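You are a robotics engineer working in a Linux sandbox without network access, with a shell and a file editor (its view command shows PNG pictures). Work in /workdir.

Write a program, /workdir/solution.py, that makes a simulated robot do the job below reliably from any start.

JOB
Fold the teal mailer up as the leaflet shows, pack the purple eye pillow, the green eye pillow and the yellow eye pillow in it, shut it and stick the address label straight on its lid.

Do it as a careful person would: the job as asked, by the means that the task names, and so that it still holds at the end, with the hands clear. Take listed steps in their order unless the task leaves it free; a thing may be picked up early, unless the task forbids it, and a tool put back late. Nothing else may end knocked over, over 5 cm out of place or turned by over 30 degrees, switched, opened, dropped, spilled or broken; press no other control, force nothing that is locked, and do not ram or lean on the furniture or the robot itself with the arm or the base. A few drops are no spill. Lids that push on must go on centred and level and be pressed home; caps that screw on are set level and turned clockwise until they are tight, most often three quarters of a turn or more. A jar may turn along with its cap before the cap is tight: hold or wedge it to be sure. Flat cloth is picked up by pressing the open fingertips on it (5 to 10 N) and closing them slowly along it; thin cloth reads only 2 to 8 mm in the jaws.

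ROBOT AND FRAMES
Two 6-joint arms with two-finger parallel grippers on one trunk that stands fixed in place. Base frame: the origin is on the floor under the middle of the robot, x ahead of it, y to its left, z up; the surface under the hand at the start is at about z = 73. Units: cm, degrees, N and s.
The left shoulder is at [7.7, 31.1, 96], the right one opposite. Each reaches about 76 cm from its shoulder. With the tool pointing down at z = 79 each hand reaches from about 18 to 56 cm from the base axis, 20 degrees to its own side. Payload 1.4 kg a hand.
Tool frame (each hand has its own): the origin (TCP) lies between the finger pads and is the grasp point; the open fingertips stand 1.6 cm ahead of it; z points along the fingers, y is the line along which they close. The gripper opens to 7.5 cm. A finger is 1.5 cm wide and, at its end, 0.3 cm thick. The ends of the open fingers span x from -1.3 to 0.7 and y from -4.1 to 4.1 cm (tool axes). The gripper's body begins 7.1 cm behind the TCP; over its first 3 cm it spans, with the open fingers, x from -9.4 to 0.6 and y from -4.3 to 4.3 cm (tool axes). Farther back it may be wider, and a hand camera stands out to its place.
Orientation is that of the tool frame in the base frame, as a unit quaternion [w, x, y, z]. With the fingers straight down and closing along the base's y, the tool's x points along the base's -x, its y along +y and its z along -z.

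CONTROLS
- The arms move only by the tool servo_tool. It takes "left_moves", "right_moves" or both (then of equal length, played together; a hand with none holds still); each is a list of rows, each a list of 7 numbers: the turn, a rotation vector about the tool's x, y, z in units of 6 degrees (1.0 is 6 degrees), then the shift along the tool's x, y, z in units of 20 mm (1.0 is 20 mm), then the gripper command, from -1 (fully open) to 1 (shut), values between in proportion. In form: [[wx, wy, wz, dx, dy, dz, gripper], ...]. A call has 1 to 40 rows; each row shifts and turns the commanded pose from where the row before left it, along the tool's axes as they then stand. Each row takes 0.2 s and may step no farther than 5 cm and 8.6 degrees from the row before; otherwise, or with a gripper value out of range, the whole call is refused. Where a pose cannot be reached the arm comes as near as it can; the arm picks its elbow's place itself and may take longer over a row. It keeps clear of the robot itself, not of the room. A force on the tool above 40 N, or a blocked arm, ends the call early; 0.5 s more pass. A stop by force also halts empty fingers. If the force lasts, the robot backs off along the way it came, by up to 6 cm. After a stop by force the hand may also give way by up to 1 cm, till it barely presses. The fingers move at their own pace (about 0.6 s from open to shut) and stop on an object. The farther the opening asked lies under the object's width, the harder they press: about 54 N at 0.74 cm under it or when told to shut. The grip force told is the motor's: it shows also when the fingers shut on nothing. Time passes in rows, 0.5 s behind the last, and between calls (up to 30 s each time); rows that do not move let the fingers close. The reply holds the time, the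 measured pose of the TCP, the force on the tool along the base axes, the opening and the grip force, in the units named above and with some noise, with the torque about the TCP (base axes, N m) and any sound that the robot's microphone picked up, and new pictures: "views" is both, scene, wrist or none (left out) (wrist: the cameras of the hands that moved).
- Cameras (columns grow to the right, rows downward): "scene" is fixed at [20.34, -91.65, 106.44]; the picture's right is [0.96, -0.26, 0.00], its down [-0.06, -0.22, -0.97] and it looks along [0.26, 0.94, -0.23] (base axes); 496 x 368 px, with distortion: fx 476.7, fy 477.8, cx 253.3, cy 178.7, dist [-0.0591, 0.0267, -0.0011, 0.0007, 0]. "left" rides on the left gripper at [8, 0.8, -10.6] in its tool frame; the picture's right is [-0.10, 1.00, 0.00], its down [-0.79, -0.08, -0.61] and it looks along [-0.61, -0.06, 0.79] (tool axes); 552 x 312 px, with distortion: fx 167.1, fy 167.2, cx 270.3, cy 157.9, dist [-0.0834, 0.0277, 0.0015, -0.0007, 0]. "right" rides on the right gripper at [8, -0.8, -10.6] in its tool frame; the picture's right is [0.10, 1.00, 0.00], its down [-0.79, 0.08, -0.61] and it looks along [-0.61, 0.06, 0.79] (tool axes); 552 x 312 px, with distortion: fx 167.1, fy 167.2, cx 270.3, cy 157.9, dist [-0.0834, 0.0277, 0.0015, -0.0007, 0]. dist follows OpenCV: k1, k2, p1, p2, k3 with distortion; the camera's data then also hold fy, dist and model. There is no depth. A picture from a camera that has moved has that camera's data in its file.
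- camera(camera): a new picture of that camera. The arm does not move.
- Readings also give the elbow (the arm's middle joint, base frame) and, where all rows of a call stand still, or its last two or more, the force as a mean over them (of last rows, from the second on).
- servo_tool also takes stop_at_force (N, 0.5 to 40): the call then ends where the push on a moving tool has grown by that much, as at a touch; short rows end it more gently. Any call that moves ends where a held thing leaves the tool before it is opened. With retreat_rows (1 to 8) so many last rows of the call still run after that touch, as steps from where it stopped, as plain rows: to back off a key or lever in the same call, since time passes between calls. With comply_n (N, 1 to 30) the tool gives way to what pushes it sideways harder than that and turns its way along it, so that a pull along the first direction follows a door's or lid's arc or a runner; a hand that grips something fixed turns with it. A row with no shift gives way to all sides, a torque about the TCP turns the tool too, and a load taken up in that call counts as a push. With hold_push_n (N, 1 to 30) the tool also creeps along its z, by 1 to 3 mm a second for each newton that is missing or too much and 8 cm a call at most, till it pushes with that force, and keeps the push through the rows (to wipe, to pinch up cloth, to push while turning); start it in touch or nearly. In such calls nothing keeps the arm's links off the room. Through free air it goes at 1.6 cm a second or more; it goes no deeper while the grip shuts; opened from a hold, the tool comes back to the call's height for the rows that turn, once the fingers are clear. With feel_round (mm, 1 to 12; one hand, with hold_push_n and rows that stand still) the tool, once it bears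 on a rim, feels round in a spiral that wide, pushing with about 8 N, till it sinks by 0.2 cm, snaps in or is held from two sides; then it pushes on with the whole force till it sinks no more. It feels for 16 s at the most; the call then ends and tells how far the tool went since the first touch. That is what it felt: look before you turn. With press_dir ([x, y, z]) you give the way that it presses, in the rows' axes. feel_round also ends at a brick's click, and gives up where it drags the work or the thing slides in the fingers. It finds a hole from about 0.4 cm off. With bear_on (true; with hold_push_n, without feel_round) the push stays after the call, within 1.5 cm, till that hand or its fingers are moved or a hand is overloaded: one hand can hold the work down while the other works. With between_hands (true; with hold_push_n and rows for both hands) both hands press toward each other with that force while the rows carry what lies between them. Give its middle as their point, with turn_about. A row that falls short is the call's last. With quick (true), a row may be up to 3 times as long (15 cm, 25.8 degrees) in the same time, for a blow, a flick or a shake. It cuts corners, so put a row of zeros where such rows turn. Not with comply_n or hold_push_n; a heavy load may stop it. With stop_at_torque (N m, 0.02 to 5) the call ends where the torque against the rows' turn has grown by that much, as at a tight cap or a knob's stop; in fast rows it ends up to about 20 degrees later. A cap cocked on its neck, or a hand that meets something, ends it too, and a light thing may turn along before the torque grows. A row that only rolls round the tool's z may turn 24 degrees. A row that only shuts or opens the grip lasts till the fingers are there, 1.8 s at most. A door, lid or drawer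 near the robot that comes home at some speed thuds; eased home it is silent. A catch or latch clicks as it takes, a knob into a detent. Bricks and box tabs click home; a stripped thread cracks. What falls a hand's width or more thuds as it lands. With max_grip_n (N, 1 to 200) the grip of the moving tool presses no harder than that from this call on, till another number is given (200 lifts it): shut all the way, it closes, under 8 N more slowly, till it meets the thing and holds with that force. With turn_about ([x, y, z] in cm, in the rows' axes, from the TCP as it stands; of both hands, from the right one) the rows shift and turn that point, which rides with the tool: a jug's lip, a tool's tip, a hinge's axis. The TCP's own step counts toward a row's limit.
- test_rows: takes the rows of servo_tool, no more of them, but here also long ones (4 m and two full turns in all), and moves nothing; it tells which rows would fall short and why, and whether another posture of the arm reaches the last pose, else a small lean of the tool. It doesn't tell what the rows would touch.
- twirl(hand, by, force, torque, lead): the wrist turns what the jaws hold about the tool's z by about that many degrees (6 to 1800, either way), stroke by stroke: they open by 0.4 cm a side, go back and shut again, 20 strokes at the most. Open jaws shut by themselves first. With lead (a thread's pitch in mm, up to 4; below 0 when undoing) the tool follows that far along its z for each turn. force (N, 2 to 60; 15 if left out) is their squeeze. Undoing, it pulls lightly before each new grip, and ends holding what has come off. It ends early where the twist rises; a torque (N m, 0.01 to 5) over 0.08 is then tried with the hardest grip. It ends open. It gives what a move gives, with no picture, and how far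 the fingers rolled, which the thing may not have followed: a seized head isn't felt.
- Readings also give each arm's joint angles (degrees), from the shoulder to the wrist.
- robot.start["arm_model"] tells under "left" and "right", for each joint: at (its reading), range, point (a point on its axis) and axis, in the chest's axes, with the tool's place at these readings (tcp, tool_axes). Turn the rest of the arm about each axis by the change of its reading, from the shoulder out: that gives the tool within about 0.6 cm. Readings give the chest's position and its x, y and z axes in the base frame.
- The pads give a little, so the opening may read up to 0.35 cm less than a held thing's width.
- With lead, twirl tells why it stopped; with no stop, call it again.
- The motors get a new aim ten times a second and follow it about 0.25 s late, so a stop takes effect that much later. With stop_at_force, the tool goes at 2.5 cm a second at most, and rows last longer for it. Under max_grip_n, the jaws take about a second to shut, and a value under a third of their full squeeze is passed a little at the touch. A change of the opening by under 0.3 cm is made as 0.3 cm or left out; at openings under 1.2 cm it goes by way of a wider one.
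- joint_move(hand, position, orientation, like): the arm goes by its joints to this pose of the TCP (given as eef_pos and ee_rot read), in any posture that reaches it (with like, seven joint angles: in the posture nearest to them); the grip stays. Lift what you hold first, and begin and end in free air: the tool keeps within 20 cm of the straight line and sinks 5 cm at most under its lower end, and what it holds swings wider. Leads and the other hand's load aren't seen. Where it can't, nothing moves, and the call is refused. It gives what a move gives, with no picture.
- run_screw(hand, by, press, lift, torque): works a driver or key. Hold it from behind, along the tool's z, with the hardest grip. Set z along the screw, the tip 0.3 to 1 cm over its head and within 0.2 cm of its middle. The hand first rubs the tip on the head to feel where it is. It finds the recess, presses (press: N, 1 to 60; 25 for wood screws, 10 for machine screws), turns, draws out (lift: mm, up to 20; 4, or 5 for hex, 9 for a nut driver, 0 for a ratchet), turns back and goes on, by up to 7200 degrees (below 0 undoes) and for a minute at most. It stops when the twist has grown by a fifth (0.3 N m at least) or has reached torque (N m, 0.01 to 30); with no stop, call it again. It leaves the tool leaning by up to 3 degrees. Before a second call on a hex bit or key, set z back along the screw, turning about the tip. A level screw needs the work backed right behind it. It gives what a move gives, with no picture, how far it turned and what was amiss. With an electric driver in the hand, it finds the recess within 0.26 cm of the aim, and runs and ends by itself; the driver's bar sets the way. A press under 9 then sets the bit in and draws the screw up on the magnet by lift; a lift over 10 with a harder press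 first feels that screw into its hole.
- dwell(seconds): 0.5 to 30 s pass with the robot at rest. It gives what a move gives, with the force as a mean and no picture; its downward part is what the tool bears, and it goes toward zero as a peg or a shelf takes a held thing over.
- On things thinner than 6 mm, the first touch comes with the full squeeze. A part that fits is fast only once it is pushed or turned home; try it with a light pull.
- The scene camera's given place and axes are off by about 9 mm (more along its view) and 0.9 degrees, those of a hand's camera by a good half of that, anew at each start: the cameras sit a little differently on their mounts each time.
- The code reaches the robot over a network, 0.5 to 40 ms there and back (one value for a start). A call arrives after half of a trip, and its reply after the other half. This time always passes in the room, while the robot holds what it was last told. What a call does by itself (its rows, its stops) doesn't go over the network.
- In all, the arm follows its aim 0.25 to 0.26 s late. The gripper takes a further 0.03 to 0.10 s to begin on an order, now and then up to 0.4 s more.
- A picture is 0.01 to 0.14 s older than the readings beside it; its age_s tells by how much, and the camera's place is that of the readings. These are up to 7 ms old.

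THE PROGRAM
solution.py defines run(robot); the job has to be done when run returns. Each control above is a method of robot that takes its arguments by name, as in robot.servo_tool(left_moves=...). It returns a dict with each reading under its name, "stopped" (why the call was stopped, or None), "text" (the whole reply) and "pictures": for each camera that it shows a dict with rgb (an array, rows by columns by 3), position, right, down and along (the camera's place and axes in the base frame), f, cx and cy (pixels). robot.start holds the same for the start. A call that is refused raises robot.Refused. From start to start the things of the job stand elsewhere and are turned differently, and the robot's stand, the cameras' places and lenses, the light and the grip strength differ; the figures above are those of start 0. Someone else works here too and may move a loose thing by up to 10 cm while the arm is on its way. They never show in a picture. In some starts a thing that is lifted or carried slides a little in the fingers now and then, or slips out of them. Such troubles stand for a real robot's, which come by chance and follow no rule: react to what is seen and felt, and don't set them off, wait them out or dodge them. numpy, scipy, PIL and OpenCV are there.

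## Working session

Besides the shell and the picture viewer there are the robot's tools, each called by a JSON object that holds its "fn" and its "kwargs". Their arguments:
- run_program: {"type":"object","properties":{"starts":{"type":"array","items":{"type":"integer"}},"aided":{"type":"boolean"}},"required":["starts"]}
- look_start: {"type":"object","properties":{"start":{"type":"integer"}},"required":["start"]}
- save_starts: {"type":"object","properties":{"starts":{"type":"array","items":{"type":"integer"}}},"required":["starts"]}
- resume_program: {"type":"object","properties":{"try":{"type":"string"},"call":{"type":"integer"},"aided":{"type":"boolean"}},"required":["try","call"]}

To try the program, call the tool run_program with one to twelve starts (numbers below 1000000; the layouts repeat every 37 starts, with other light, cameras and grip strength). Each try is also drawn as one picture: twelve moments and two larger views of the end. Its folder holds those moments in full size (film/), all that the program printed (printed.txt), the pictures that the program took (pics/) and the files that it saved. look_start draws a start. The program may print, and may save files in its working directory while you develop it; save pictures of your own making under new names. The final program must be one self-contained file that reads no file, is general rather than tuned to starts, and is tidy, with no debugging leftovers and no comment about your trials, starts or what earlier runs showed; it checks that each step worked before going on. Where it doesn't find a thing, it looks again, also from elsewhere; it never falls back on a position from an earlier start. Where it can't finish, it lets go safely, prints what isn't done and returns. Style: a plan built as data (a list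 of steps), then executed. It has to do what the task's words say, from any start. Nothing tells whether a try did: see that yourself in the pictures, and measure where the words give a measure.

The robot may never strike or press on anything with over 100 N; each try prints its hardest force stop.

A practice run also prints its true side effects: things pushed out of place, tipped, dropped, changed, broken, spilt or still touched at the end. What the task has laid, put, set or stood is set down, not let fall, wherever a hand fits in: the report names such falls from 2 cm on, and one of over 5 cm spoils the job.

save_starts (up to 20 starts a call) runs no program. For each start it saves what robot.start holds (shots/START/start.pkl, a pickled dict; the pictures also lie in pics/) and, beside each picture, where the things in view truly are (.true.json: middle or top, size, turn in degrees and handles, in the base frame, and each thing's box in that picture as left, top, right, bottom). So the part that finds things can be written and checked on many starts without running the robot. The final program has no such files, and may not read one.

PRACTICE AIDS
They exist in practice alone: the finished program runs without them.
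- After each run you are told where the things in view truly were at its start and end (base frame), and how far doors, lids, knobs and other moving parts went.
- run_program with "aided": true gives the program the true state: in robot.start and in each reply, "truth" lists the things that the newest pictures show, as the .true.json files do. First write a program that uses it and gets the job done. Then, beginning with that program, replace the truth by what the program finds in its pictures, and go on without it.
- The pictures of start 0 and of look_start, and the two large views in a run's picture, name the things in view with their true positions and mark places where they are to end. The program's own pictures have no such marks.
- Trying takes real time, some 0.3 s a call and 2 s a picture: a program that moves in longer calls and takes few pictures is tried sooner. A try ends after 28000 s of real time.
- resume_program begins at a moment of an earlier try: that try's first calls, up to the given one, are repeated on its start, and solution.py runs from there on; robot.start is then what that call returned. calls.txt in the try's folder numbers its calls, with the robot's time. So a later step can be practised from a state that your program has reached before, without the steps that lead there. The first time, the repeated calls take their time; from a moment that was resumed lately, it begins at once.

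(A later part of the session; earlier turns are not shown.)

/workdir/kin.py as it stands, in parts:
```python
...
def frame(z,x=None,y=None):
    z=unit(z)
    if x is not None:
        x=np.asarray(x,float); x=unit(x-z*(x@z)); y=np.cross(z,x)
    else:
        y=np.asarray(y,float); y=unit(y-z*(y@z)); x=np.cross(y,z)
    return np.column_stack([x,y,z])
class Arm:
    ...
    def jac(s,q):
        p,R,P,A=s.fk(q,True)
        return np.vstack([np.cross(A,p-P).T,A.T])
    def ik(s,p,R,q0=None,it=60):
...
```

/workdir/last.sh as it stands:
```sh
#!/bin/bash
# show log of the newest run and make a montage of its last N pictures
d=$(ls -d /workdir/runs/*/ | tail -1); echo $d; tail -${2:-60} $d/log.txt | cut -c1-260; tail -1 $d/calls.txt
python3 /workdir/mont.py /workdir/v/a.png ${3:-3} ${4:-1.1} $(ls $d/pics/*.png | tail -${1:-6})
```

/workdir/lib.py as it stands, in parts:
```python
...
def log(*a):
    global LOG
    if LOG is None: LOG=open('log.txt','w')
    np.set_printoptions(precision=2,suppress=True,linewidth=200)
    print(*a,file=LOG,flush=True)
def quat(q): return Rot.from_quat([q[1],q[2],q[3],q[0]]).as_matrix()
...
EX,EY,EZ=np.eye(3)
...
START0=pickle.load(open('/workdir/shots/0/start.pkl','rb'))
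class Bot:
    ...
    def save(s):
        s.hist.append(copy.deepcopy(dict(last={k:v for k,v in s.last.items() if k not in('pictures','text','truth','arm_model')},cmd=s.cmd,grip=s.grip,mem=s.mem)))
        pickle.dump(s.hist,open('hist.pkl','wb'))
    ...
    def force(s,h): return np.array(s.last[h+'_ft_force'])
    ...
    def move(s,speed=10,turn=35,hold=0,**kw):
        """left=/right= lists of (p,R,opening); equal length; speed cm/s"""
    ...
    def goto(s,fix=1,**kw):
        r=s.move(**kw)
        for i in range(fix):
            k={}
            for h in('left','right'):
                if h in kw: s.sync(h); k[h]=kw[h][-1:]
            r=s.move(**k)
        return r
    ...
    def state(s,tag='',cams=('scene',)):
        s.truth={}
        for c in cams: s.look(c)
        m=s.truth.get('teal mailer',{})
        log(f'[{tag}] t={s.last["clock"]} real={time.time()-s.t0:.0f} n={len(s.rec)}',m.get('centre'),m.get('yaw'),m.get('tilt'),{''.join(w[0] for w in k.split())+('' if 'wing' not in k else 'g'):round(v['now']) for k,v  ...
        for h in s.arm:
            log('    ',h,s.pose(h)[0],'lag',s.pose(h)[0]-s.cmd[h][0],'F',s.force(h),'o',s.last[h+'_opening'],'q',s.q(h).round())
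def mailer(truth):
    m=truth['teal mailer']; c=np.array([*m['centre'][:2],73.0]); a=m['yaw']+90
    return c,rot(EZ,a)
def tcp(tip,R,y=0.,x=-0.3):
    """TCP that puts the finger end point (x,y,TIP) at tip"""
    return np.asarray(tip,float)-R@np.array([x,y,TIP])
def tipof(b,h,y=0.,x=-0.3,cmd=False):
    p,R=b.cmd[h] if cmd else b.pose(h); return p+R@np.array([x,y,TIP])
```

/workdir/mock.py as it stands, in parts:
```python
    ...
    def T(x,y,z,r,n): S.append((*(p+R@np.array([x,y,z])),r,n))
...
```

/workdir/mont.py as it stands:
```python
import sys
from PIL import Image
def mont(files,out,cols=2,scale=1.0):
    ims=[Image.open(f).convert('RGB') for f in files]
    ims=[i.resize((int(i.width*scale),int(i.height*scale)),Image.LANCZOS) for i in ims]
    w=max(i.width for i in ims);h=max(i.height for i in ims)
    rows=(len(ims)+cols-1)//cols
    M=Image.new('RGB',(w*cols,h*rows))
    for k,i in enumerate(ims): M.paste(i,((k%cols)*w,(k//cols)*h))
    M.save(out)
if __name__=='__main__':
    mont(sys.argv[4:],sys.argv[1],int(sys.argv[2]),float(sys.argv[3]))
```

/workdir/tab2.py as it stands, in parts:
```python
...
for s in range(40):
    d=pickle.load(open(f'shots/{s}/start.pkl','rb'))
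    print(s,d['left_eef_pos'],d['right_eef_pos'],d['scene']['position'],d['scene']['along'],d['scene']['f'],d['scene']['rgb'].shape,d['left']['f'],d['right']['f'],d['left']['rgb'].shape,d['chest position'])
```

View /workdir/v/a.png

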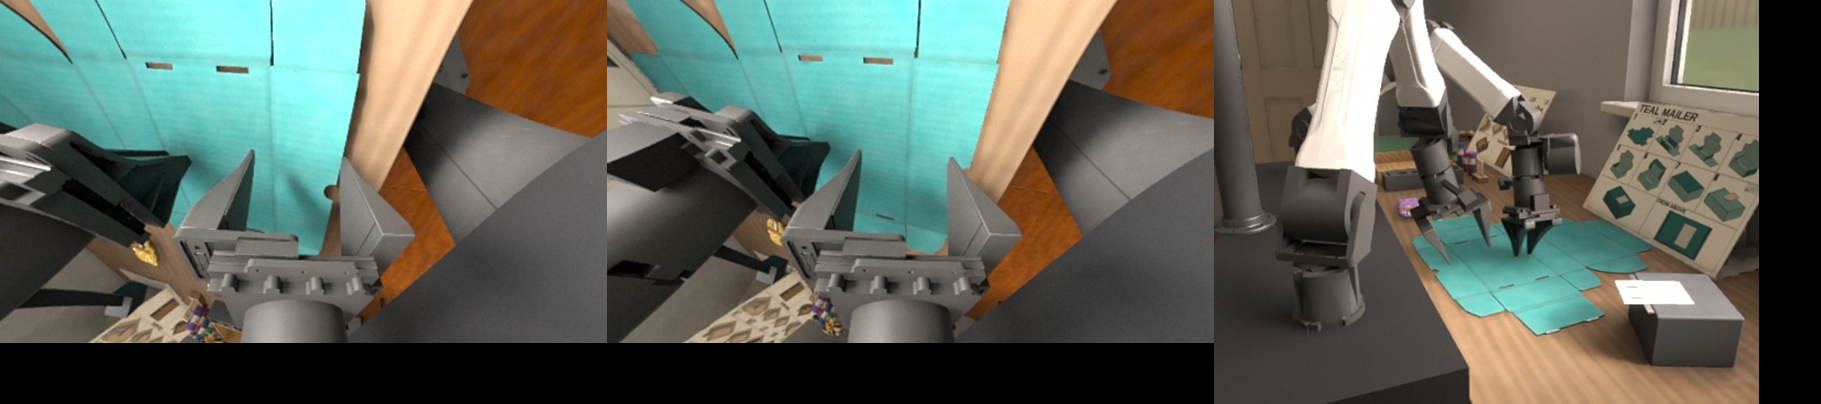

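```bash
cd /workdir; cat > cam.py <<'E'
import numpy as np, cv2, json
def KD(c): return np.array([[c['f'],0,c['cx']],[0,c['fy'],c['cy']],[0,0,1.]]),np.array(c['dist'],float)
def CR(c): return np.column_stack([c['right'],c['down'],c['along']])
def ray(c,px):
    K,D=KD(c); n=cv2.undistortPointsIter(np.array(px,float).reshape(-1,1,2),K,D,None,None,(3,50,1e-9)).reshape(-1,2)
    return np.c_[n,np.ones(len(n))]@CR(c).T
def onplane(c,px,z):
    d=ray(c,px);p=np.array(c['position']); return p+d*((z-p[2])/d[:,2])[:,None]
def proj(c,P,R=None,p=None):
    R=CR(c) if R is None else R; p=np.array(c['position']) if p is None else p
    X=(np.asarray(P,float)-p)@R; x=X[...,0]/X[...,2];y=X[...,1]/X[...,2];r=x*x+y*y;k1,k2,p1,p2,k3=c['dist']
    f=1+r*(k1+r*(k2+r*k3))
    return np.stack([c['f']*(x*f+2*p1*x*y+p2*(r+2*x*x))+c['cx'],c['fy']*(y*f+p1*(r+2*y*y)+2*p2*x*y)+c['cy']],-1)
def ortho(c,x0,x1,y0,y1,z=73.2,s=10,T=None):
    """top view: image up = +x, image left = +y"""
    X,Y=np.meshgrid(np.arange(x1,x0,-1/s),np.arange(y1,y0,-1/s),indexing='ij')
    P=np.stack([X,Y,np.full_like(X,z)],-1)
    if T is not None: P=P@T[1].T+T[0]
    uv=proj(c,P).astype(np.float32); uv[((P-np.array(c['position']))@np.array(c['along']))<1]=-9
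    return cv2.remap(c['rgb'],uv[...,0],uv[...,1],cv2.INTER_CUBIC)
E
python3 - <<'E'
import pickle,cv2,numpy as np
from cam import *
ims=[]
for s in (20,30,6):
    d=pickle.load(open(f'shots/{s}/start.pkl','rb'))['pictures']
    im=ortho(d['scene' if s!=30 else 'right'],0,90,-55,55,73,5.5)
    for x in range(0,90,10): cv2.line(im,(0,int((90-x)*5.5)),(12,int((90-x)*5.5)),(255,0,0),1); cv2.putText(im,str(x),(14,int((90-x)*5.5)+4),0,.4,(255,0,0))
    ims.append(im)
cv2.imwrite('v/b.png',np.hstack(ims)[...,::-1])
E
cat > solution.py <<'E'
import sys; sys.path.insert(0,'/workdir')
from lib import *
def run(robot):
    b=Bot(robot); c,M=mailer(b.truth); U,V=M[:,0],M[:,1]
    W=lambda u,v,z: c+M@np.array([u,v,z])
    RL=frame(-EZ*np.cos(.25)-V*np.sin(.25),x=V)
    b.goto(left=[(tcp(W(3.5,25,14),RL),RL,4),(tcp(W(3.5,1,1.5),RL),RL,4)],right=[(b.cmd['right'][0]+[0,-12,-4],b.cmd['right'][1],7.5)]*2)
    b.move(left=[(tcp(W(3.5,1,-.6),RL),RL,4)],speed=3)
    b.move(left=[(tcp(W(-4.,1,-.6),RL),RL,4)],speed=4)
    b.state('drag',('scene',))
    b.move(left=[(tcp(W(-3.5,1,-2.5),RL),RL,4)],speed=4)
    b.state('pin',('scene',))
    if 'Mock' in str(type(robot)): c=c-7*U
    else: c,M=mailer(b.truth); U,V=M[:,0],M[:,1]
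    def P(u,z,t,o=7.5,v=-6):
        t=np.radians(t); R=frame(U*np.sin(t)-EZ*np.cos(t),x=-V)
        return (tcp(W(u,v,z),R,o/2),R,o)
    def rep(*a): log(*a,M.T@(tipof(b,'right',3.75)-c),b.force('right'))
    b.goto(right=[P(-14,8,20),P(-14,1,20)])
    b.move(right=[P(-14,-1.5,25),P(-12,-1.5,25)],speed=4);rep()
    b.state('under',('right','scene'))
E
python3 mock.py 30
```

```text
dry run: 8 calls 19 s
```

View /workdir/v/b.png

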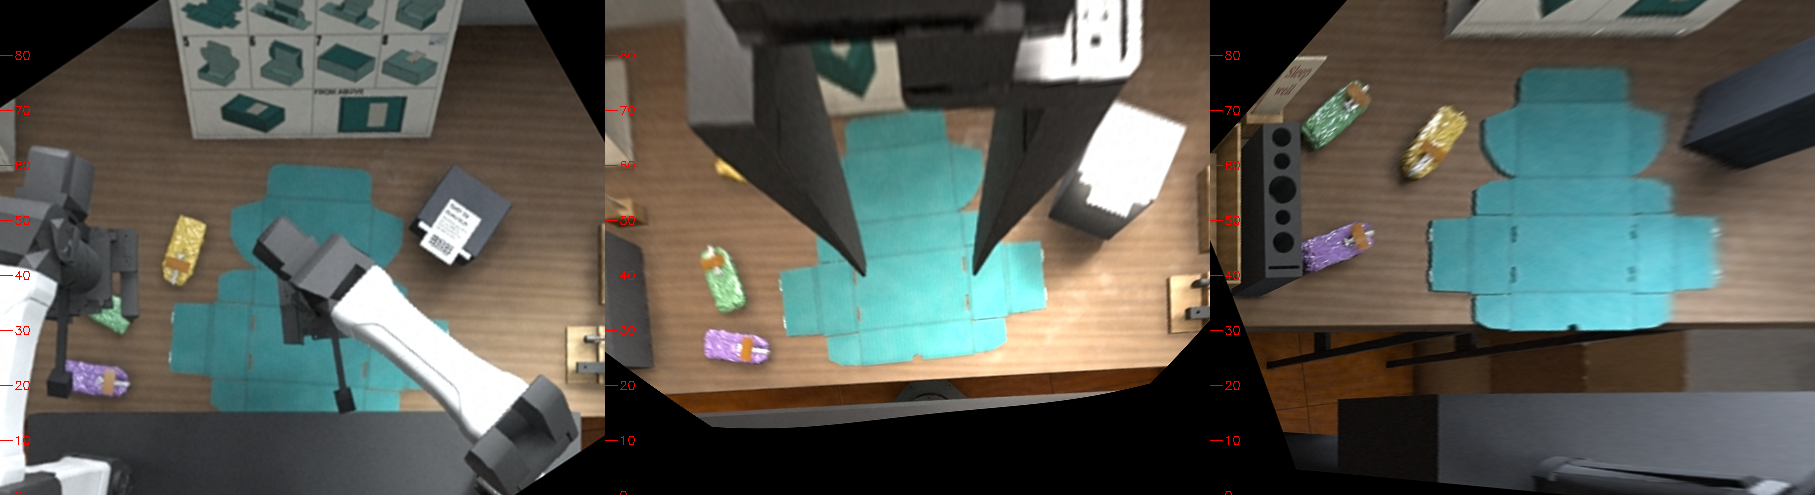

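```bash
cd /workdir; python3 - <<'E'
import pickle,cv2,numpy as np
from cam import *
P=lambda s:pickle.load(open(f'shots/{s}/start.pkl','rb'))['pictures']['scene']
c=P(0)
for px in((98,282),(103,335),(112,154)):
    d=ray(c,[px])[0];p=c['position']
    print(px,[np.round(p+d*(y-p[1])/d[1],1) for y in ((-38,-40,-42) if px[1]>200 else (38,40,42))])
c=P(20)
# shelf edge in the top view
for z in (73,80,85,90): print(z, onplane(c,proj(c,np.array([[15.2,0,73],[15.2,-50.5,73]])),z).round(1))
E
```

```text
(98, 282) [array([ 16.3, -38. ,  82.2]), array([ 16.5, -40. ,  83.1]), array([ 16.6, -42. ,  84. ])]
(103, 335) [array([ 16.4, -38. ,  75.3]), array([ 16.5, -40. ,  76.4]), array([ 16.7, -42. ,  77.6])]
(112, 154) [array([17., 38., 84.]), array([16.9, 40. , 83.6]), array([16.9, 42. , 83.3])]
73 [[ 15.2  -0.   73. ]
 [ 15.2 -50.5  73. ]]
80 [[ 15.6   0.2  80. ]
 [ 15.6 -47.   80. ]]
85 [[ 15.9   0.3  85. ]
 [ 15.9 -44.5  85. ]]
90 [[ 16.1   0.5  90. ]
 [ 16.1 -42.   90. ]]
```

{"fn": "run_program", "kwargs": {"starts": [30], "aided": true}}

```text
start 30: the program ran to its end; ended at 16 s after 12 calls; force stops 0; side effects: order box is still touched; picture: runs/011_start30/film.png
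truly, at the start (base frame, cm): teal mailer middle [36.7, -0.6, 73.1], turned -88.0 degrees; eye pillow middle [27.8, 32.5, 73.9], turned 168.0 degrees; teal mailer inside top [37.1, -0.6, 73.3], turned -88.0 degrees; eye pillow middle [40.8, 34.3, 73.9], turned -74.0 degrees; eye pillow middle [60.6, 27.5, 73.9], turned 162.0 degrees; address label middle [46.6, -32.0, 80.5], turned -115.0 degrees; foam insert middle [36.7, 53.5, 75.3], turned -89.0 degrees; teal mailer front wall middle [26.8, -1.0, 73.1], turned to 0.0 degrees (shut 90.0, open 0.0); teal mailer right front ear middle [27.5, -14.5, 73.1], turned to -0.0 degrees (shut 90.0, open 0.0); gift tray middle [36.7, 72.0, 75.1], turned -90.0 degrees; teal mailer right outer wall middle [37.3, -14.7, 73.1], turned to 0.0 degrees (shut 90.0, open 0.0); teal mailer left front ear middle [26.3, 12.4, 73.1], turned to -0.0 degrees (shut 90.0, open 0.0); teal mailer right wall top middle [37.4, -18.3, 73.1], turned to 0.0 degrees (shut 90.0, open 0.0); teal mailer left outer wall middle [36.1, 13.5, 73.1], turned to 0.0 degrees (shut 90.0, open 0.0); teal mailer back wall middle [46.6, -0.2, 73.1], turned to -0.0 degrees (shut 90.0, open 0.0); teal mailer right inner wall middle [37.6, -21.8, 73.1], turned to 0.0 degrees (shut 90.0, open 0.0)
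truly, at the end (base frame, cm): teal mailer middle [34.5, -1.3, 73.1], turned -87.0 degrees; eye pillow middle [27.8, 32.5, 73.9], turned 168.0 degrees; teal mailer inside top [34.9, -1.3, 73.3], turned -87.0 degrees; eye pillow middle [40.8, 34.3, 73.9], turned -74.0 degrees; eye pillow middle [60.6, 27.5, 73.9], turned 162.0 degrees; address label middle [46.6, -32.0, 80.5], turned -115.0 degrees; teal mailer back wall middle [44.4, -0.7, 73.1], turned to 0.0 degrees (shut 90.0, open 0.0); teal mailer left outer wall middle [33.6, 12.8, 73.2], turned to 0.1 degrees (shut 90.0, open 0.0); teal mailer front wall middle [24.6, -1.9, 73.2], turned to 0.1 degrees (shut 90.0, open 0.0); teal mailer left back ear middle [43.4, 12.7, 73.2], turned to 0.0 degrees (shut 90.0, open 0.0); teal mailer left wall top middle [33.4, 16.3, 73.2], turned to -0.0 degrees (shut 90.0, open 0.0); teal mailer right outer wall middle [35.3, -15.4, 73.1], turned to 0.0 degrees (shut 90.0, open 0.0); teal mailer left front ear middle [23.9, 11.6, 73.2], turned to 0.0 degrees (shut 90.0, open 0.0); teal mailer right front ear middle [25.5, -15.3, 73.2], turned to 0.0 degrees (shut 90.0, open 0.0); teal mailer right back ear middle [45.0, -14.2, 73.2], turned to 0.0 degrees (shut 90.0, open 0.0); teal mailer lid middle [54.1, -0.2, 73.1], turned to -0.0 degrees (shut 90.0, open 0.0)
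truly, parts that move: teal mailer front wall turns from 90 (shut) to 0 (open) degrees: 0 at the start, 0 to 0.1 on the way, 0.1 at the end; teal mailer right front ear turns from 90 (shut) to 0 (open) degrees: -0 at the start, -0 to -0 on the way, 0 at the end; teal mailer right outer wall turns from 90 (shut) to 0 (open) degrees: 0 at the start, 0 to 0 on the way, 0 at the end; teal mailer left front ear turns from 90 (shut) to 0 (open) degrees: -0 at the start, -0 to -0 on the way, 0 at the end; teal mailer right wall top turns from 90 (shut) to 0 (open) degrees: 0 at the start, 0 to 0 on the way, 0 at the end; teal mailer left outer wall turns from 90 (shut) to 0 (open) degrees: 0 at the start, 0 to 0.1 on the way, 0.1 at the end; teal mailer back wall turns from 90 (shut) to 0 (open) degrees: -0 at the start, -0 to -0 on the way, 0 at the end; teal mailer right inner wall turns from 90 (shut) to 0 (open) degrees: 0 at the start, 0 to 0 on the way, 0 at the end
```

```bash
cd /workdir; ./last.sh 3
```

```text
/workdir/runs/011_start30/
[drag] t=11.5 real=9 n=1 [34.5, -1.3, 73.1] -87.0 0 {}
     left [35.82 -0.11 75.47] lag [ 3.18 -1.06  1.59] F [ 3.3 -0.5  5.1] o 3.98 q [ 47.  41. 102.  20.  84. -40.]
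     right [ 27.13 -15.67  92.45] lag [ 0.03 -0.04  0.  ] F [0.3 0.1 0.4] o 7.5 q [ 30.   6. 111.  63.  90.  29.]
[pin] t=12.6 real=11 n=2 [34.5, -1.3, 73.1] -87.0 0 {}
     left [35.84 -0.09 75.28] lag [ 2.7  -1.05  3.3 ] F [ 0.   3.4 15.3] o 3.98 q [ 47.  42. 102.  21.  84. -41.]
     right [ 27.13 -15.67  92.45] lag [ 0.03 -0.04  0.  ] F [0.  0.2 0.9] o 7.5 q [ 30.   6. 111.  63.  90.  29.]
   !! None ['right hand out of reach, approached as far as the arm can: row 5 (row 5: the arm would meet the other arm; short by 0.7 cm and 6.0 degrees)']
   !! None ['right hand out of reach, approached as far as the arm can: row 1 (row 1: the arm would meet the other arm; short by 1.5 cm and 7.0 degrees)']
   !! None ['right hand out of reach, approached as far as the arm can: row 1 (row 1: the arm would meet the other arm; short by 0.7 cm and 2.0 degrees)']
[-9.93 -8.17 15.25] [0.6 0.  0.1]
[under] t=15.6 real=15 n=4 [34.5, -1.3, 73.1] -87.0 0 {}
     left [35.84 -0.09 75.28] lag [ 2.7  -1.05  3.3 ] F [-1.2  2.5 14.7] o 3.98 q [ 47.  42. 102.  21.  84. -41.]
     right [ 26.25 -13.38  90.15] lag [ 0.69 -5.3  15.62] F [0.6 0.  0.1] o 7.5 q [ 41.   7. 115.  55.  96.  14.]
12 15.6 s camera
```

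View /workdir/v/a.png

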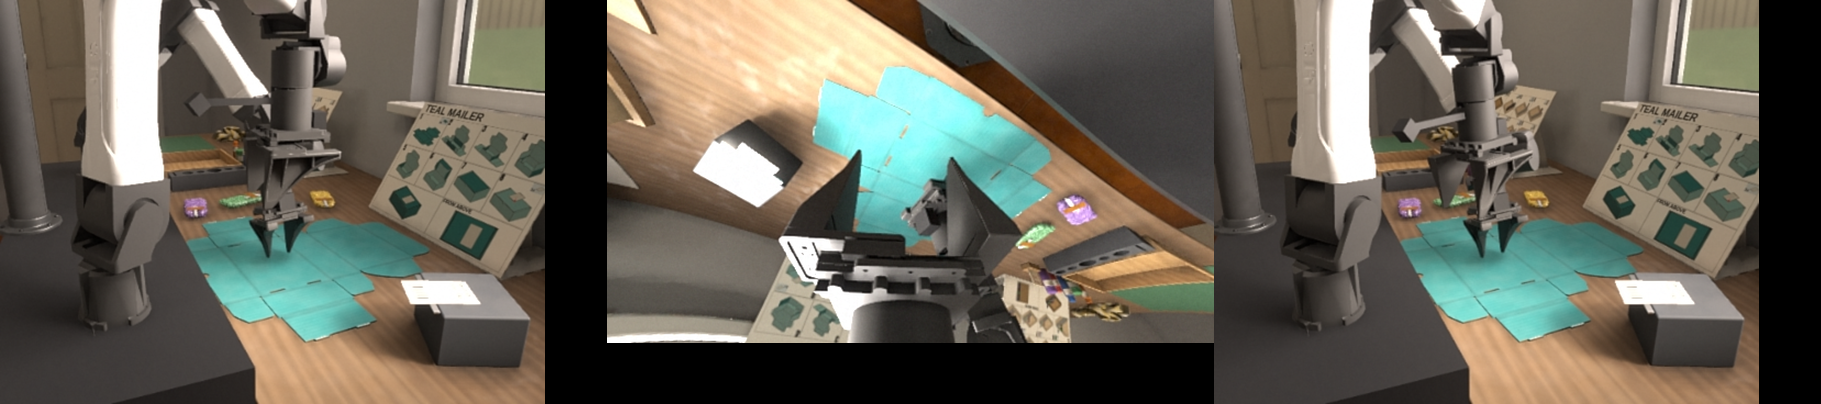

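```bash
cd /workdir; cat > solution.py <<'E'
import sys; sys.path.insert(0,'/workdir')
from lib import *
def run(robot):
    b=Bot(robot); c,M=mailer(b.truth); U,V=M[:,0],M[:,1]
    W=lambda u,v,z: c+M@np.array([u,v,z])
    RL=frame(-EZ*np.cos(.45)-V*np.sin(.45),x=V)
    def P(u,z,t,o=7.5,v=-7):
        t=np.radians(t); R=frame(U*np.sin(t)-EZ*np.cos(t),x=-V)
        return (tcp(W(u,v,z),R,o/2),R,o)
    def rep(*a): log(*a,M.T@(tipof(b,'right',3.75)-c),b.force('right'))
    b.goto(left=[(tcp(W(-3,25,14),RL),RL,2),(tcp(W(-3,7,1.5),RL),RL,2)],right=[P(-15,12,30,v=-15),P(-14.5,2,30)])
    b.move(left=[(tcp(W(-3.5,7.5,-2.5),RL),RL,2)],speed=4)
    b.move(right=[P(-14.5,-1.5,35),P(-12.3,-1.5,35)],speed=4);rep()
    b.state('under',('right','scene'))
    b.move(right=[P(-11,0,35),P(-9.5,1,35)],speed=4);rep()
    b.state('lift',('right',))
    b.move(right=[P(-12,-1.5,35)],speed=4);rep()
    b.state('rel',('right',))
    b.move(right=[P(-11,0,35),P(-9.5,1,35),P(-8,2,35)],speed=4);rep()
    b.state('lift',('right',))
    b.move(right=[P(-11,.5,35),P(-12.,-1.5,35)],speed=4);rep()
    b.state('rel',('right',))
    b.move(right=[P(-11,0,35),P(-9.5,1,35),P(-8,2,35),P(-6,4,30)],speed=4);rep()
    b.state('lift',('right','scene'))
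    b.move(right=[P(-9,2,35),P(-11,.5,35),P(-12.,-1.,35)],speed=4);rep()
    b.state('rel',('right',))
E
python3 mock.py 6
```

```text
dry run: 10 calls 24 s
```

{"fn": "run_program", "kwargs": {"starts": [6], "aided": true}}

```text
start 6: the program ran to its end; ended at 25 s after 19 calls; force stops 1, the hardest at 40 N; side effects: order box front is still touched; picture: runs/012_start6/film.png
truly, at the start (base frame, cm): teal mailer middle [41.7, -7.8, 73.1], turned -90.0 degrees; eye pillow middle [42.8, 34.2, 73.9], turned -160.0 degrees; teal mailer inside top [42.1, -7.8, 73.3], turned -90.0 degrees; eye pillow middle [65.3, 34.1, 73.9], turned -139.0 degrees; eye pillow middle [59.8, 18.2, 73.9], turned 54.0 degrees; address label middle [59.2, -32.6, 80.5], turned -110.0 degrees; foam insert middle [46.7, 48.5, 75.3], turned -89.0 degrees; tear bar middle [38.5, -63.0, 75.4], turned -90.0 degrees; teal mailer right inner wall middle [41.7, -29.0, 73.1], turned to 0.0 degrees (shut 90.0, open 0.0); guide rod middle [43.4, -63.0, 75.0], turned -90.0 degrees; bar holder middle [40.7, -63.0, 74.0], turned -90.0 degrees; teal mailer right front ear middle [31.9, -21.2, 73.1], turned to -0.0 degrees (shut 90.0, open 0.0); teal mailer right wall top middle [41.7, -25.5, 73.1], turned to 0.0 degrees (shut 90.0, open 0.0); gift tray middle [46.7, 67.0, 75.1], turned -90.0 degrees; teal mailer right outer wall middle [41.7, -21.9, 73.1], turned to 0.0 degrees (shut 90.0, open 0.0); cheek plate middle [56.7, -59.6, 76.4], turned -90.0 degrees
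truly, at the end (base frame, cm): teal mailer middle [43.2, -7.8, 73.2], turned -85.0 degrees; eye pillow middle [42.8, 34.2, 73.9], turned -160.0 degrees; teal mailer inside top [43.6, -7.8, 73.3], turned -85.0 degrees; eye pillow middle [65.3, 34.1, 73.9], turned -139.0 degrees; eye pillow middle [59.8, 18.2, 73.9], turned 54.0 degrees; address label middle [59.2, -32.6, 80.5], turned -110.0 degrees; teal mailer front wall middle [33.4, -8.8, 73.2], turned to -0.1 degrees (shut 90.0, open 0.0); teal mailer left outer wall middle [41.9, 6.2, 73.2], turned to 0.2 degrees (shut 90.0, open 0.0); teal mailer right front ear middle [34.7, -22.2, 73.2], turned to 0.0 degrees (shut 90.0, open 0.0); teal mailer left front ear middle [32.2, 4.7, 73.2], turned to 0.2 degrees (shut 90.0, open 0.0); teal mailer left wall top middle [41.5, 9.8, 73.2], turned to 0.0 degrees (shut 90.0, open 0.0); teal mailer right outer wall middle [44.5, -21.9, 73.2], turned to 0.0 degrees (shut 90.0, open 0.0); teal mailer left inner wall middle [41.2, 13.3, 73.2], turned to 0.0 degrees (shut 90.0, open 0.0); teal mailer left back ear middle [51.7, 6.5, 73.2], turned to 0.4 degrees (shut 90.0, open 0.0); teal mailer back wall middle [53.1, -6.9, 73.2], turned to 0.0 degrees (shut 90.0, open 0.0); teal mailer right wall top middle [44.8, -25.5, 73.2], turned to 0.0 degrees (shut 90.0, open 0.0)
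truly, parts that move: teal mailer right inner wall turns from 90 (shut) to 0 (open) degrees: 0 at the start, 0 to 0 on the way, 0 at the end; teal mailer right front ear turns from 90 (shut) to 0 (open) degrees: -0 at the start, -0 to -0 on the way, 0 at the end; teal mailer right wall top turns from 90 (shut) to 0 (open) degrees: 0 at the start, 0 to 0 on the way, 0 at the end; teal mailer right outer wall turns from 90 (shut) to 0 (open) degrees: 0 at the start, 0 to 0 on the way, 0 at the end; teal mailer left outer wall turns from 90 (shut) to 0 (open) degrees: 0 at the start, 0 to 0.3 on the way, 0.2 at the end; teal mailer left front ear turns from 90 (shut) to 0 (open) degrees: -0 at the start, -0 to 0.2 on the way, 0.2 at the end; teal mailer front wall turns from 90 (shut) to 0 (open) degrees: 0 at the start, -0.1 to 1.9 on the way, -0.1 at the end; teal mailer left wall top turns from 90 (shut) to 0 (open) degrees: 0 at the start, 0 to 0 on the way, 0 at the end
```

```bash
cd /workdir; ./last.sh 6
```

```text
/workdir/runs/012_start6/
[-12.19  -6.81  -1.44] [-1.1  0.3  0.7]
[under] t=11.0 real=9 n=2 [41.7, -7.8, 73.1] -90.0 0 {}
     left [38.76  0.11 74.38] lag [ 0.56 -0.56  2.57] F [-1.5  3.4 14.2] o 2.06 q [ 39.  45. 100.  17.  69. -48.]
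     right [ 31.63 -14.93  75.04] lag [0.08 0.17 0.08] F [-1.1  0.3  0.7] o 7.5 q [ 51.  28. 148. -20. 117. -45.]
[-11.68  -7.44  -0.36] [-3.9  0.7 -2.9]
[lift] t=12.7 real=12 n=3 [42.2, -8.0, 73.1] -89.0 0 {'fw': 2}
     left [39.13 -0.21 74.38] lag [ 0.93 -0.88  2.57] F [-2.2  2.5  9.3] o 2.06 q [ 39.  45. 100.  16.  69. -48.]
     right [ 32.45 -15.47  75.92] lag [-1.9  -0.37 -1.54] F [-3.9  0.7 -2.9] o 7.5 q [ 47.  24. 145. -11. 112. -49.]
[-11.91  -6.78  -1.44] [ 0.5 -0.2  0.5]
[rel] t=14.3 real=14 n=4 [42.2, -8.0, 73.1] -89.0 0 {'fw': 1}
     left [39.15 -0.22 74.37] lag [ 0.95 -0.89  2.56] F [-3.   3.5 11.8] o 2.06 q [ 39.  45. 100.  16.  69. -48.]
     right [ 31.95 -14.87  75.02] lag [0.1  0.23 0.06] F [ 0.5 -0.2  0.5] o 7.5 q [ 50.  28. 147. -20. 116. -46.]
[-11.62  -7.66  -0.05] [-6.9 -0.3 -3. ]
[lift] t=16.6 real=18 n=5 [42.3, -8.0, 73.1] -88.0 0 {'fw': 1}
     left [39.21 -0.3  74.34] lag [ 1.01 -0.97  2.53] F [-1.9  2.8  9.2] o 2.06 q [ 39.  45. 100.  16.  69. -48.]
     right [ 32.68 -15.68  76.1 ] lag [-3.17 -0.58 -2.36] F [-6.9 -0.3 -3. ] o 7.5 q [ 45.  24. 143.  -6. 109. -50.]
   !! stopped in row 8 (right hand): the force on the tool passed its limit at 40 N (the readings are from after the stop); the commanded pose is now the measured one ['stops so far: 1, the hardest at 40 N', 'stopped in row 8 (right hand): the force on the too
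[-11.96  -6.95  -0.95] [ 0.  -0.3  0.1]
[rel] t=18.9 real=22 n=6 [42.3, -8.0, 73.2] -88.0 0 {'fw': 1}
     left [39.2  -0.34 74.48] lag [ 1.   -1.01  2.67] F [ 0.  -0.2  0.8] o 2.04 q [ 39.  45. 100.  16.  69. -48.]
     right [ 31.94 -15.02  75.49] lag [0. 0. 0.] F [ 0.  -0.3  0.1] o 7.5 q [ 50.  26. 147. -17. 116. -46.]
   !! None ['stops so far: 1, the hardest at 40 N']
[-6.29 -6.96  3.86] [-0.6 -0.9 -1.1]
[lift] t=21.8 real=27 n=8 [43.2, -7.8, 73.1] -85.0 0 {}
     left [39.35 -0.39 74.47] lag [ 1.15 -1.06  2.66] F [ 0.6 -0.7  1. ] o 2.04 q [ 39.  45. 100.  16.  69. -48.]
     right [ 37.86 -15.08  80.11] lag [-0.29  0.02 -0.15] F [-0.6 -0.9 -1.1] o 7.5 q [ 39.  21. 134.   2. 108. -55.]
   !! None ['stops so far: 1, the hardest at 40 N']
[-10.7   -6.82   0.62] [-2.8 -0.7 10.9]
[rel] t=24.8 real=31 n=9 [43.2, -7.8, 73.2] -85.0 0 {}
     left [39.33 -0.39 74.47] lag [ 1.13 -1.06  2.66] F [ 0.3 -0.4 -0.5] o 2.04 q [ 39.  45. 100.  16.  69. -48.]
     right [ 32.91 -14.88  77.23] lag [1.06 0.22 1.77] F [-2.8 -0.7 10.9] o 7.46 q [ 50.  24. 147. -18. 120. -47.]
19 24.8 s camera
```

View /workdir/v/a.png

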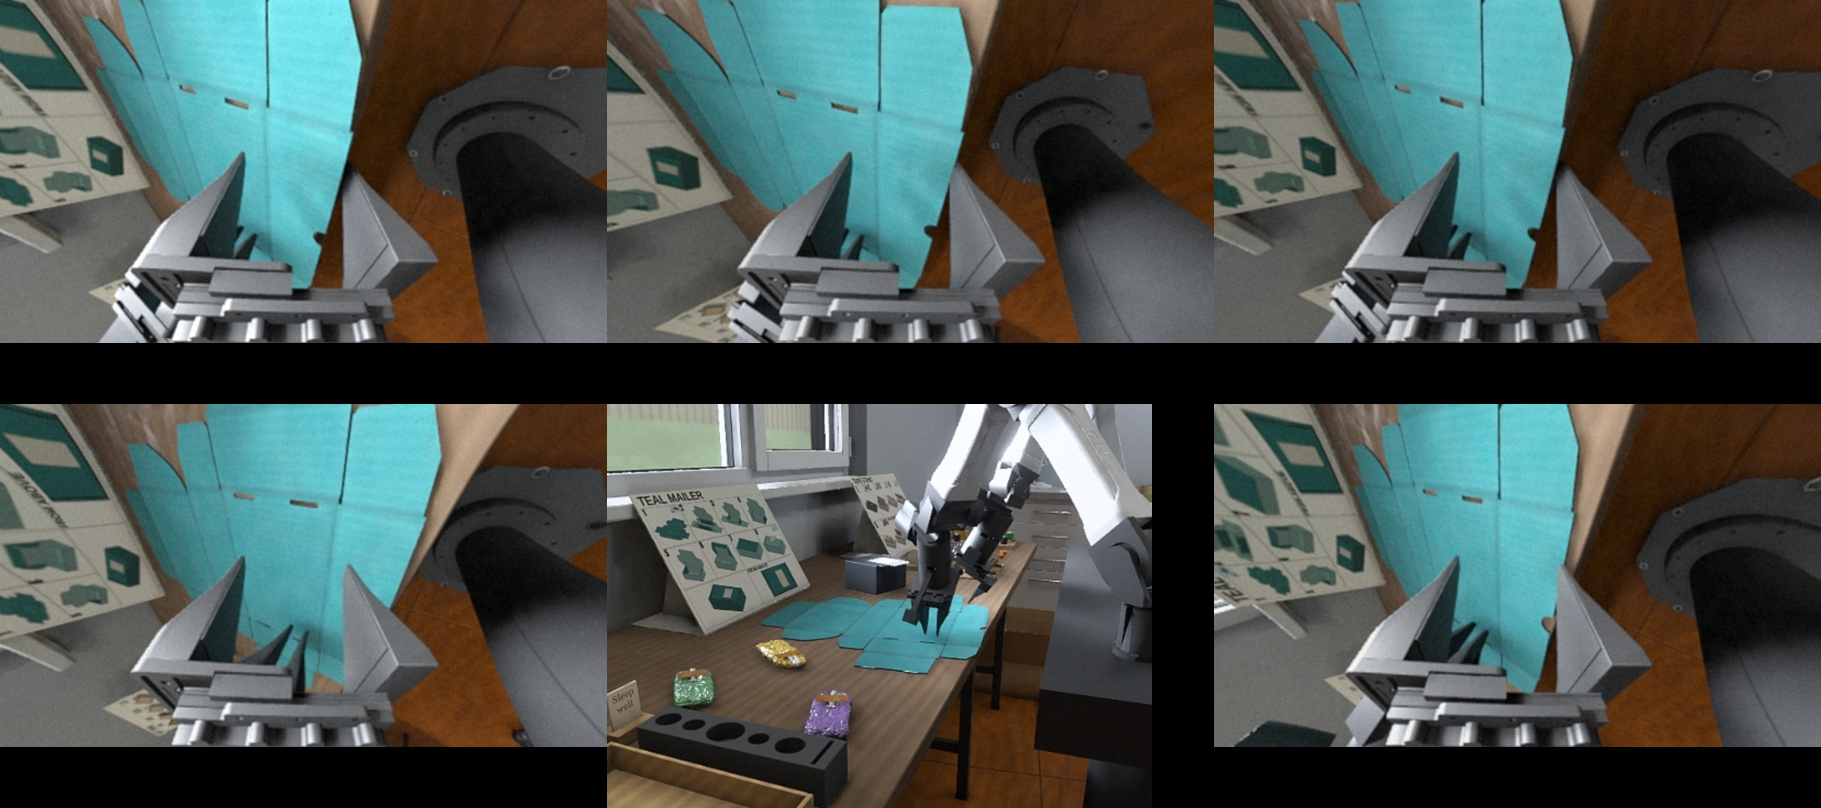

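```bash
cd /workdir; head -8 runs/012_start6/calls.txt | tr '\n' ';'; cat > solution.py <<'E'
import sys; sys.path.insert(0,'/workdir')
from lib import *
def run(robot):
    b=Bot(robot); c=np.array([41.7,-7.8,73]);M=np.eye(3); U,V=M[:,0],M[:,1]
    W=lambda u,v,z: c+M@np.array([u,v,z])
    def P(u,z,t,o=7.5,v=-7):
        t=np.radians(t); R=frame(U*np.sin(t)-EZ*np.cos(t),x=-V)
        return (tcp(W(u,v,z),R,o/2),R,o)
    def rep(*a): log(*a,M.T@(tipof(b,'right',3.75)-c),b.force('right'))
    def st(tag,*w,cams=('right',)):
        b.move(right=list(w),speed=4);rep(); b.state(tag,cams)
    st('lift',P(-11.8,-1,35),P(-11.6,1,35))
    st('lift',P(-10.5,2,35))
    st('rel',P(-12,1,35),P(-13.5,0.7,35))
    st('lift',P(-12.5,-1.5,35),P(-11.8,-1,35),P(-11.6,1,35),P(-10.5,2,35),P(-8,3,35),cams=('right','scene'))
    st('lift',P(-6,3.5,30))
    st('rel',P(-9,2,35),P(-12,1,35),P(-13.5,0.7,35),cams=('right','scene'))
E
python3 mock.py 6 012_start6 4
```

```text
1 6.3 s servo_tool;2 7.2 s servo_tool;3 8.9 s servo_tool;4 11.0 s servo_tool;5 11.0 s camera;6 11.0 s camera;7 12.7 s servo_tool;8 12.7 s camera;call 5 reach {} clear 1.5 ('plate', 'plate', 2) low 5.7 ('left', 'camera', 0)
call 6 reach {} clear 1.5 ('plate', 'plate', 0) low 5.7 ('left', 'camera', 0)
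dry run: 6 calls 11 s
```

{"fn": "resume_program", "kwargs": {"try": "012_start6", "call": 4, "aided": true}}

```text
start 6: the program ran to its end; ended at 22 s after 14 calls; force stops 0; side effects: order box is still touched; picture: runs/013_start6/film.png
truly, at the start (base frame, cm): teal mailer middle [41.7, -7.8, 73.1], turned -90.0 degrees; eye pillow middle [42.8, 34.2, 73.9], turned -160.0 degrees; teal mailer inside top [42.1, -7.8, 73.3], turned -90.0 degrees; eye pillow middle [65.3, 34.1, 73.9], turned -139.0 degrees; eye pillow middle [59.8, 18.2, 73.9], turned 54.0 degrees; address label middle [59.2, -32.6, 80.5], turned -110.0 degrees; foam insert middle [46.7, 48.5, 75.3], turned -89.0 degrees; tear bar middle [38.5, -63.0, 75.4], turned -90.0 degrees; teal mailer right inner wall middle [41.7, -29.0, 73.1], turned to 0.0 degrees (shut 90.0, open 0.0); guide rod middle [43.4, -63.0, 75.0], turned -90.0 degrees; bar holder middle [40.7, -63.0, 74.0], turned -90.0 degrees; teal mailer right front ear middle [31.9, -21.2, 73.1], turned to -0.0 degrees (shut 90.0, open 0.0); teal mailer right wall top middle [41.7, -25.5, 73.1], turned to 0.0 degrees (shut 90.0, open 0.0); gift tray middle [46.7, 67.0, 75.1], turned -90.0 degrees; teal mailer right outer wall middle [41.7, -21.9, 73.1], turned to 0.0 degrees (shut 90.0, open 0.0); cheek plate middle [56.7, -59.6, 76.4], turned -90.0 degrees
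truly, at the end (base frame, cm): teal mailer middle [42.6, -8.0, 73.1], turned -87.0 degrees; eye pillow middle [42.8, 34.2, 73.9], turned -160.0 degrees; teal mailer inside top [43.0, -8.0, 73.3], turned -87.0 degrees; eye pillow middle [65.3, 34.1, 73.9], turned -139.0 degrees; eye pillow middle [59.8, 18.2, 73.9], turned 54.0 degrees; address label middle [59.2, -32.6, 80.5], turned -110.0 degrees; teal mailer front wall middle [32.7, -8.5, 73.2], turned to 1.3 degrees (shut 90.0, open 0.0); teal mailer left outer wall middle [41.9, 6.1, 73.1], turned to 0.0 degrees (shut 90.0, open 0.0); teal mailer right front ear middle [33.5, -22.0, 73.2], turned to -0.0 degrees (shut 90.0, open 0.0); teal mailer left front ear middle [32.2, 5.0, 73.2], turned to 0.0 degrees (shut 90.0, open 0.0); teal mailer left wall top middle [41.7, 9.6, 73.2], turned to -0.0 degrees (shut 90.0, open 0.0); teal mailer left inner wall middle [41.6, 13.2, 73.2], turned to -0.0 degrees (shut 90.0, open 0.0); teal mailer left back ear middle [51.7, 5.9, 73.2], turned to 0.0 degrees (shut 90.0, open 0.0); teal mailer right outer wall middle [43.3, -22.1, 73.2], turned to 0.0 degrees (shut 90.0, open 0.0); teal mailer back wall middle [52.5, -7.6, 73.2], turned to -0.0 degrees (shut 90.0, open 0.0); teal mailer right wall top middle [43.4, -25.7, 73.2], turned to -0.0 degrees (shut 90.0, open 0.0)
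truly, parts that move: teal mailer right inner wall turns from 90 (shut) to 0 (open) degrees: 0 at the start, 0 to 0 on the way, 0 at the end; teal mailer right front ear turns from 90 (shut) to 0 (open) degrees: -0 at the start, -0 to -0 on the way, -0 at the end; teal mailer right wall top turns from 90 (shut) to 0 (open) degrees: 0 at the start, 0 to 0 on the way, -0 at the end; teal mailer right outer wall turns from 90 (shut) to 0 (open) degrees: 0 at the start, 0 to 0 on the way, 0 at the end; teal mailer left outer wall turns from 90 (shut) to 0 (open) degrees: 0 at the start, 0 to 0 on the way, 0 at the end; teal mailer left front ear turns from 90 (shut) to 0 (open) degrees: -0 at the start, -0 to -0 on the way, 0 at the end; teal mailer front wall turns from 90 (shut) to 0 (open) degrees: 0 at the start, 0 to 3.2 on the way, 1.3 at the end; teal mailer left wall top turns from 90 (shut) to 0 (open) degrees: 0 at the start, 0 to 0 on the way, -0 at the end
```

```bash
cd /workdir; ./last.sh 6
```

```text
/workdir/runs/013_start6/
resumed True
[-12.05  -7.23   0.57] [-0.5 -0.7 -2.1]
[lift] t=12.3 real=4 n=1 [42.3, -8.0, 73.1] -88.0 0 {'fw': 3}
     left [39.15 -0.22 74.35] lag [ 0.95 -0.89  2.54] F [-1.5  3.2  9.8] o 2.06 q [ 39.  45. 100.  16.  69. -48.]
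     right [ 31.85 -15.28  77.  ] lag [-0.4  -0.18 -0.46] F [-0.5 -0.7 -2.1] o 7.5 q [ 49.  22. 147. -13. 116. -46.]
[-10.45  -6.77   1.84] [-0.5  1.2 -0.2]
[lift] t=13.3 real=7 n=2 [42.6, -8.0, 73.1] -87.0 0 {}
     left [39.32 -0.36 74.38] lag [ 1.12 -1.03  2.57] F [-1.1  2.   9.6] o 2.06 q [ 39.  45. 100.  15.  69. -48.]
     right [ 33.4  -14.88  78.31] lag [ 0.05  0.22 -0.15] F [-0.5  1.2 -0.2] o 7.5 q [ 48.  20. 145. -11. 115. -48.]
[-13.24  -6.74   0.54] [ 1.8 -0.4  0.2]
[rel] t=14.8 real=9 n=3 [42.6, -8.0, 73.1] -87.0 0 {}
     left [39.32 -0.37 74.37] lag [ 1.12 -1.04  2.56] F [-0.8  1.9 10. ] o 2.06 q [ 39.  45. 100.  15.  69. -48.]
     right [ 30.6  -14.85  77.01] lag [ 0.25  0.25 -0.15] F [ 1.8 -0.4  0.2] o 7.5 q [ 52.  21. 149. -14. 117. -44.]
[-7.96 -6.93  2.84] [-0.3  0.4 -1.3]
[lift] t=18.3 real=17 n=5 [42.6, -8.0, 73.1] -87.0 0 {'fw': 1}
     left [39.33 -0.38 74.37] lag [ 1.13 -1.05  2.56] F [-1.7  2.8 11.1] o 2.06 q [ 39.  45. 100.  15.  69. -48.]
     right [ 35.87 -15.03  79.32] lag [ 0.02  0.07 -0.14] F [-0.3  0.4 -1.3] o 7.5 q [ 44.  20. 141.  -9. 114. -52.]
[-5.84 -6.76  3.61] [-1.8 -0.2  0.1]
[lift] t=19.5 real=19 n=6 [42.6, -8.0, 73.1] -87.0 0 {'fw': 1}
     left [39.34 -0.38 74.37] lag [ 1.14 -1.05  2.56] F [-2.6  2.4 11.4] o 2.06 q [ 39.  45. 100.  15.  69. -48.]
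     right [ 38.25 -14.89  79.91] lag [0.1  0.21 0.15] F [-1.8 -0.2  0.1] o 7.5 q [ 39.  22. 133.   0. 109. -54.]
[-13.31  -6.79   0.61] [ 1.  -0.2  0.5]
[rel] t=22.2 real=26 n=8 [42.6, -8.0, 73.1] -87.0 0 {'fw': 1}
     left [39.34 -0.38 74.37] lag [ 1.14 -1.05  2.56] F [-1.7  2.7 11.3] o 2.06 q [ 39.  45. 100.  15.  69. -48.]
     right [ 30.55 -14.91  77.06] lag [ 0.2   0.19 -0.1 ] F [ 1.  -0.2  0.5] o 7.5 q [ 52.  21. 149. -13. 117. -43.]
18 22.2 s camera
```

View /workdir/v/a.png

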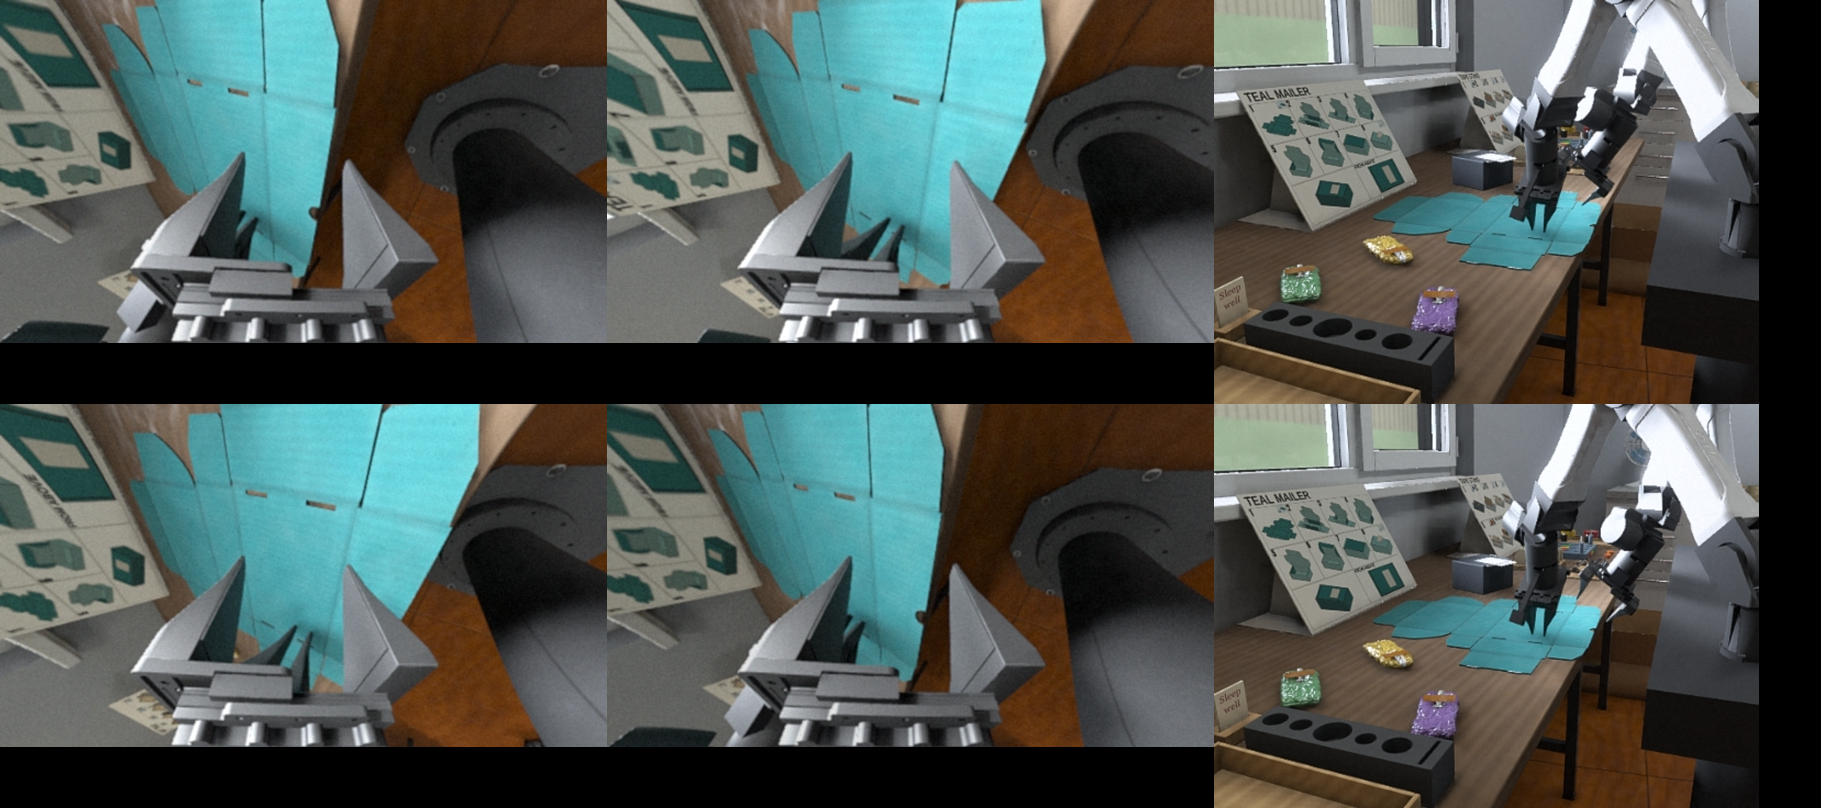

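```bash
cd /workdir; cat > fitk.py <<'E'
import glob,pickle,numpy as np
from lib import *
np.set_printoptions(precision=2,suppress=True,linewidth=200)
D=[]
for f in sorted(glob.glob('runs/*/hist.pkl')):
    if '012' in f or '011' in f: continue
    for e in pickle.load(open(f,'rb')):
        for h in('left','right'):
            a=Arm(START0,h); r=e['last']; q=np.array(r[h+'_joint angles'])[[0,1,3,4,5,6]]
            p,R=np.array(r[h+'_eef_pos']),quat(r[h+'_ee_rot'])
            q1,_,_=a.ik(p,R,q); qc,_,_=a.ik(*e['cmd'][h],q)
            J=a.jac(q); tau=J.T@np.r_[np.array(r[h+'_ft_force'])/100,r[h+'_torque']]
            D.append((qc-q1,-tau,q1-q))
dq=np.array([d[0] for d in D]);tau=np.array([d[1] for d in D])
print(len(D),np.abs([d[2] for d in D]).max(0))
for j in range(6):
    A=np.c_[np.radians(dq[:,j]),np.ones(len(dq))]; k=np.linalg.lstsq(A,tau[:,j],rcond=None)[0]
    print(j,k,np.std(A@k-tau[:,j]).round(3),'range',dq[:,j].min().round(1),dq[:,j].max().round(1),tau[:,j].min().round(2),tau[:,j].max().round(2))
E
python3 fitk.py
```

```text
64 [0.1  0.14 0.17 0.18 0.14 0.12]
0 [42.73 -0.02] 0.279 range -1.6 0.3 -1.82 0.53
1 [74.81  0.16] 0.483 range -1.3 4.0 -0.97 6.29
2 [61.04 -0.01] 0.327 range -1.3 1.6 -1.52 2.35
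3 [ 9.04 -0.16] 0.221 range -5.8 0.9 -1.37 0.16
4 [10.71 -0.01] 0.139 range -0.7 4.1 -0.24 0.92
5 [10.08 -0.02] 0.052 range -1.3 0.4 -0.28 0.08
```

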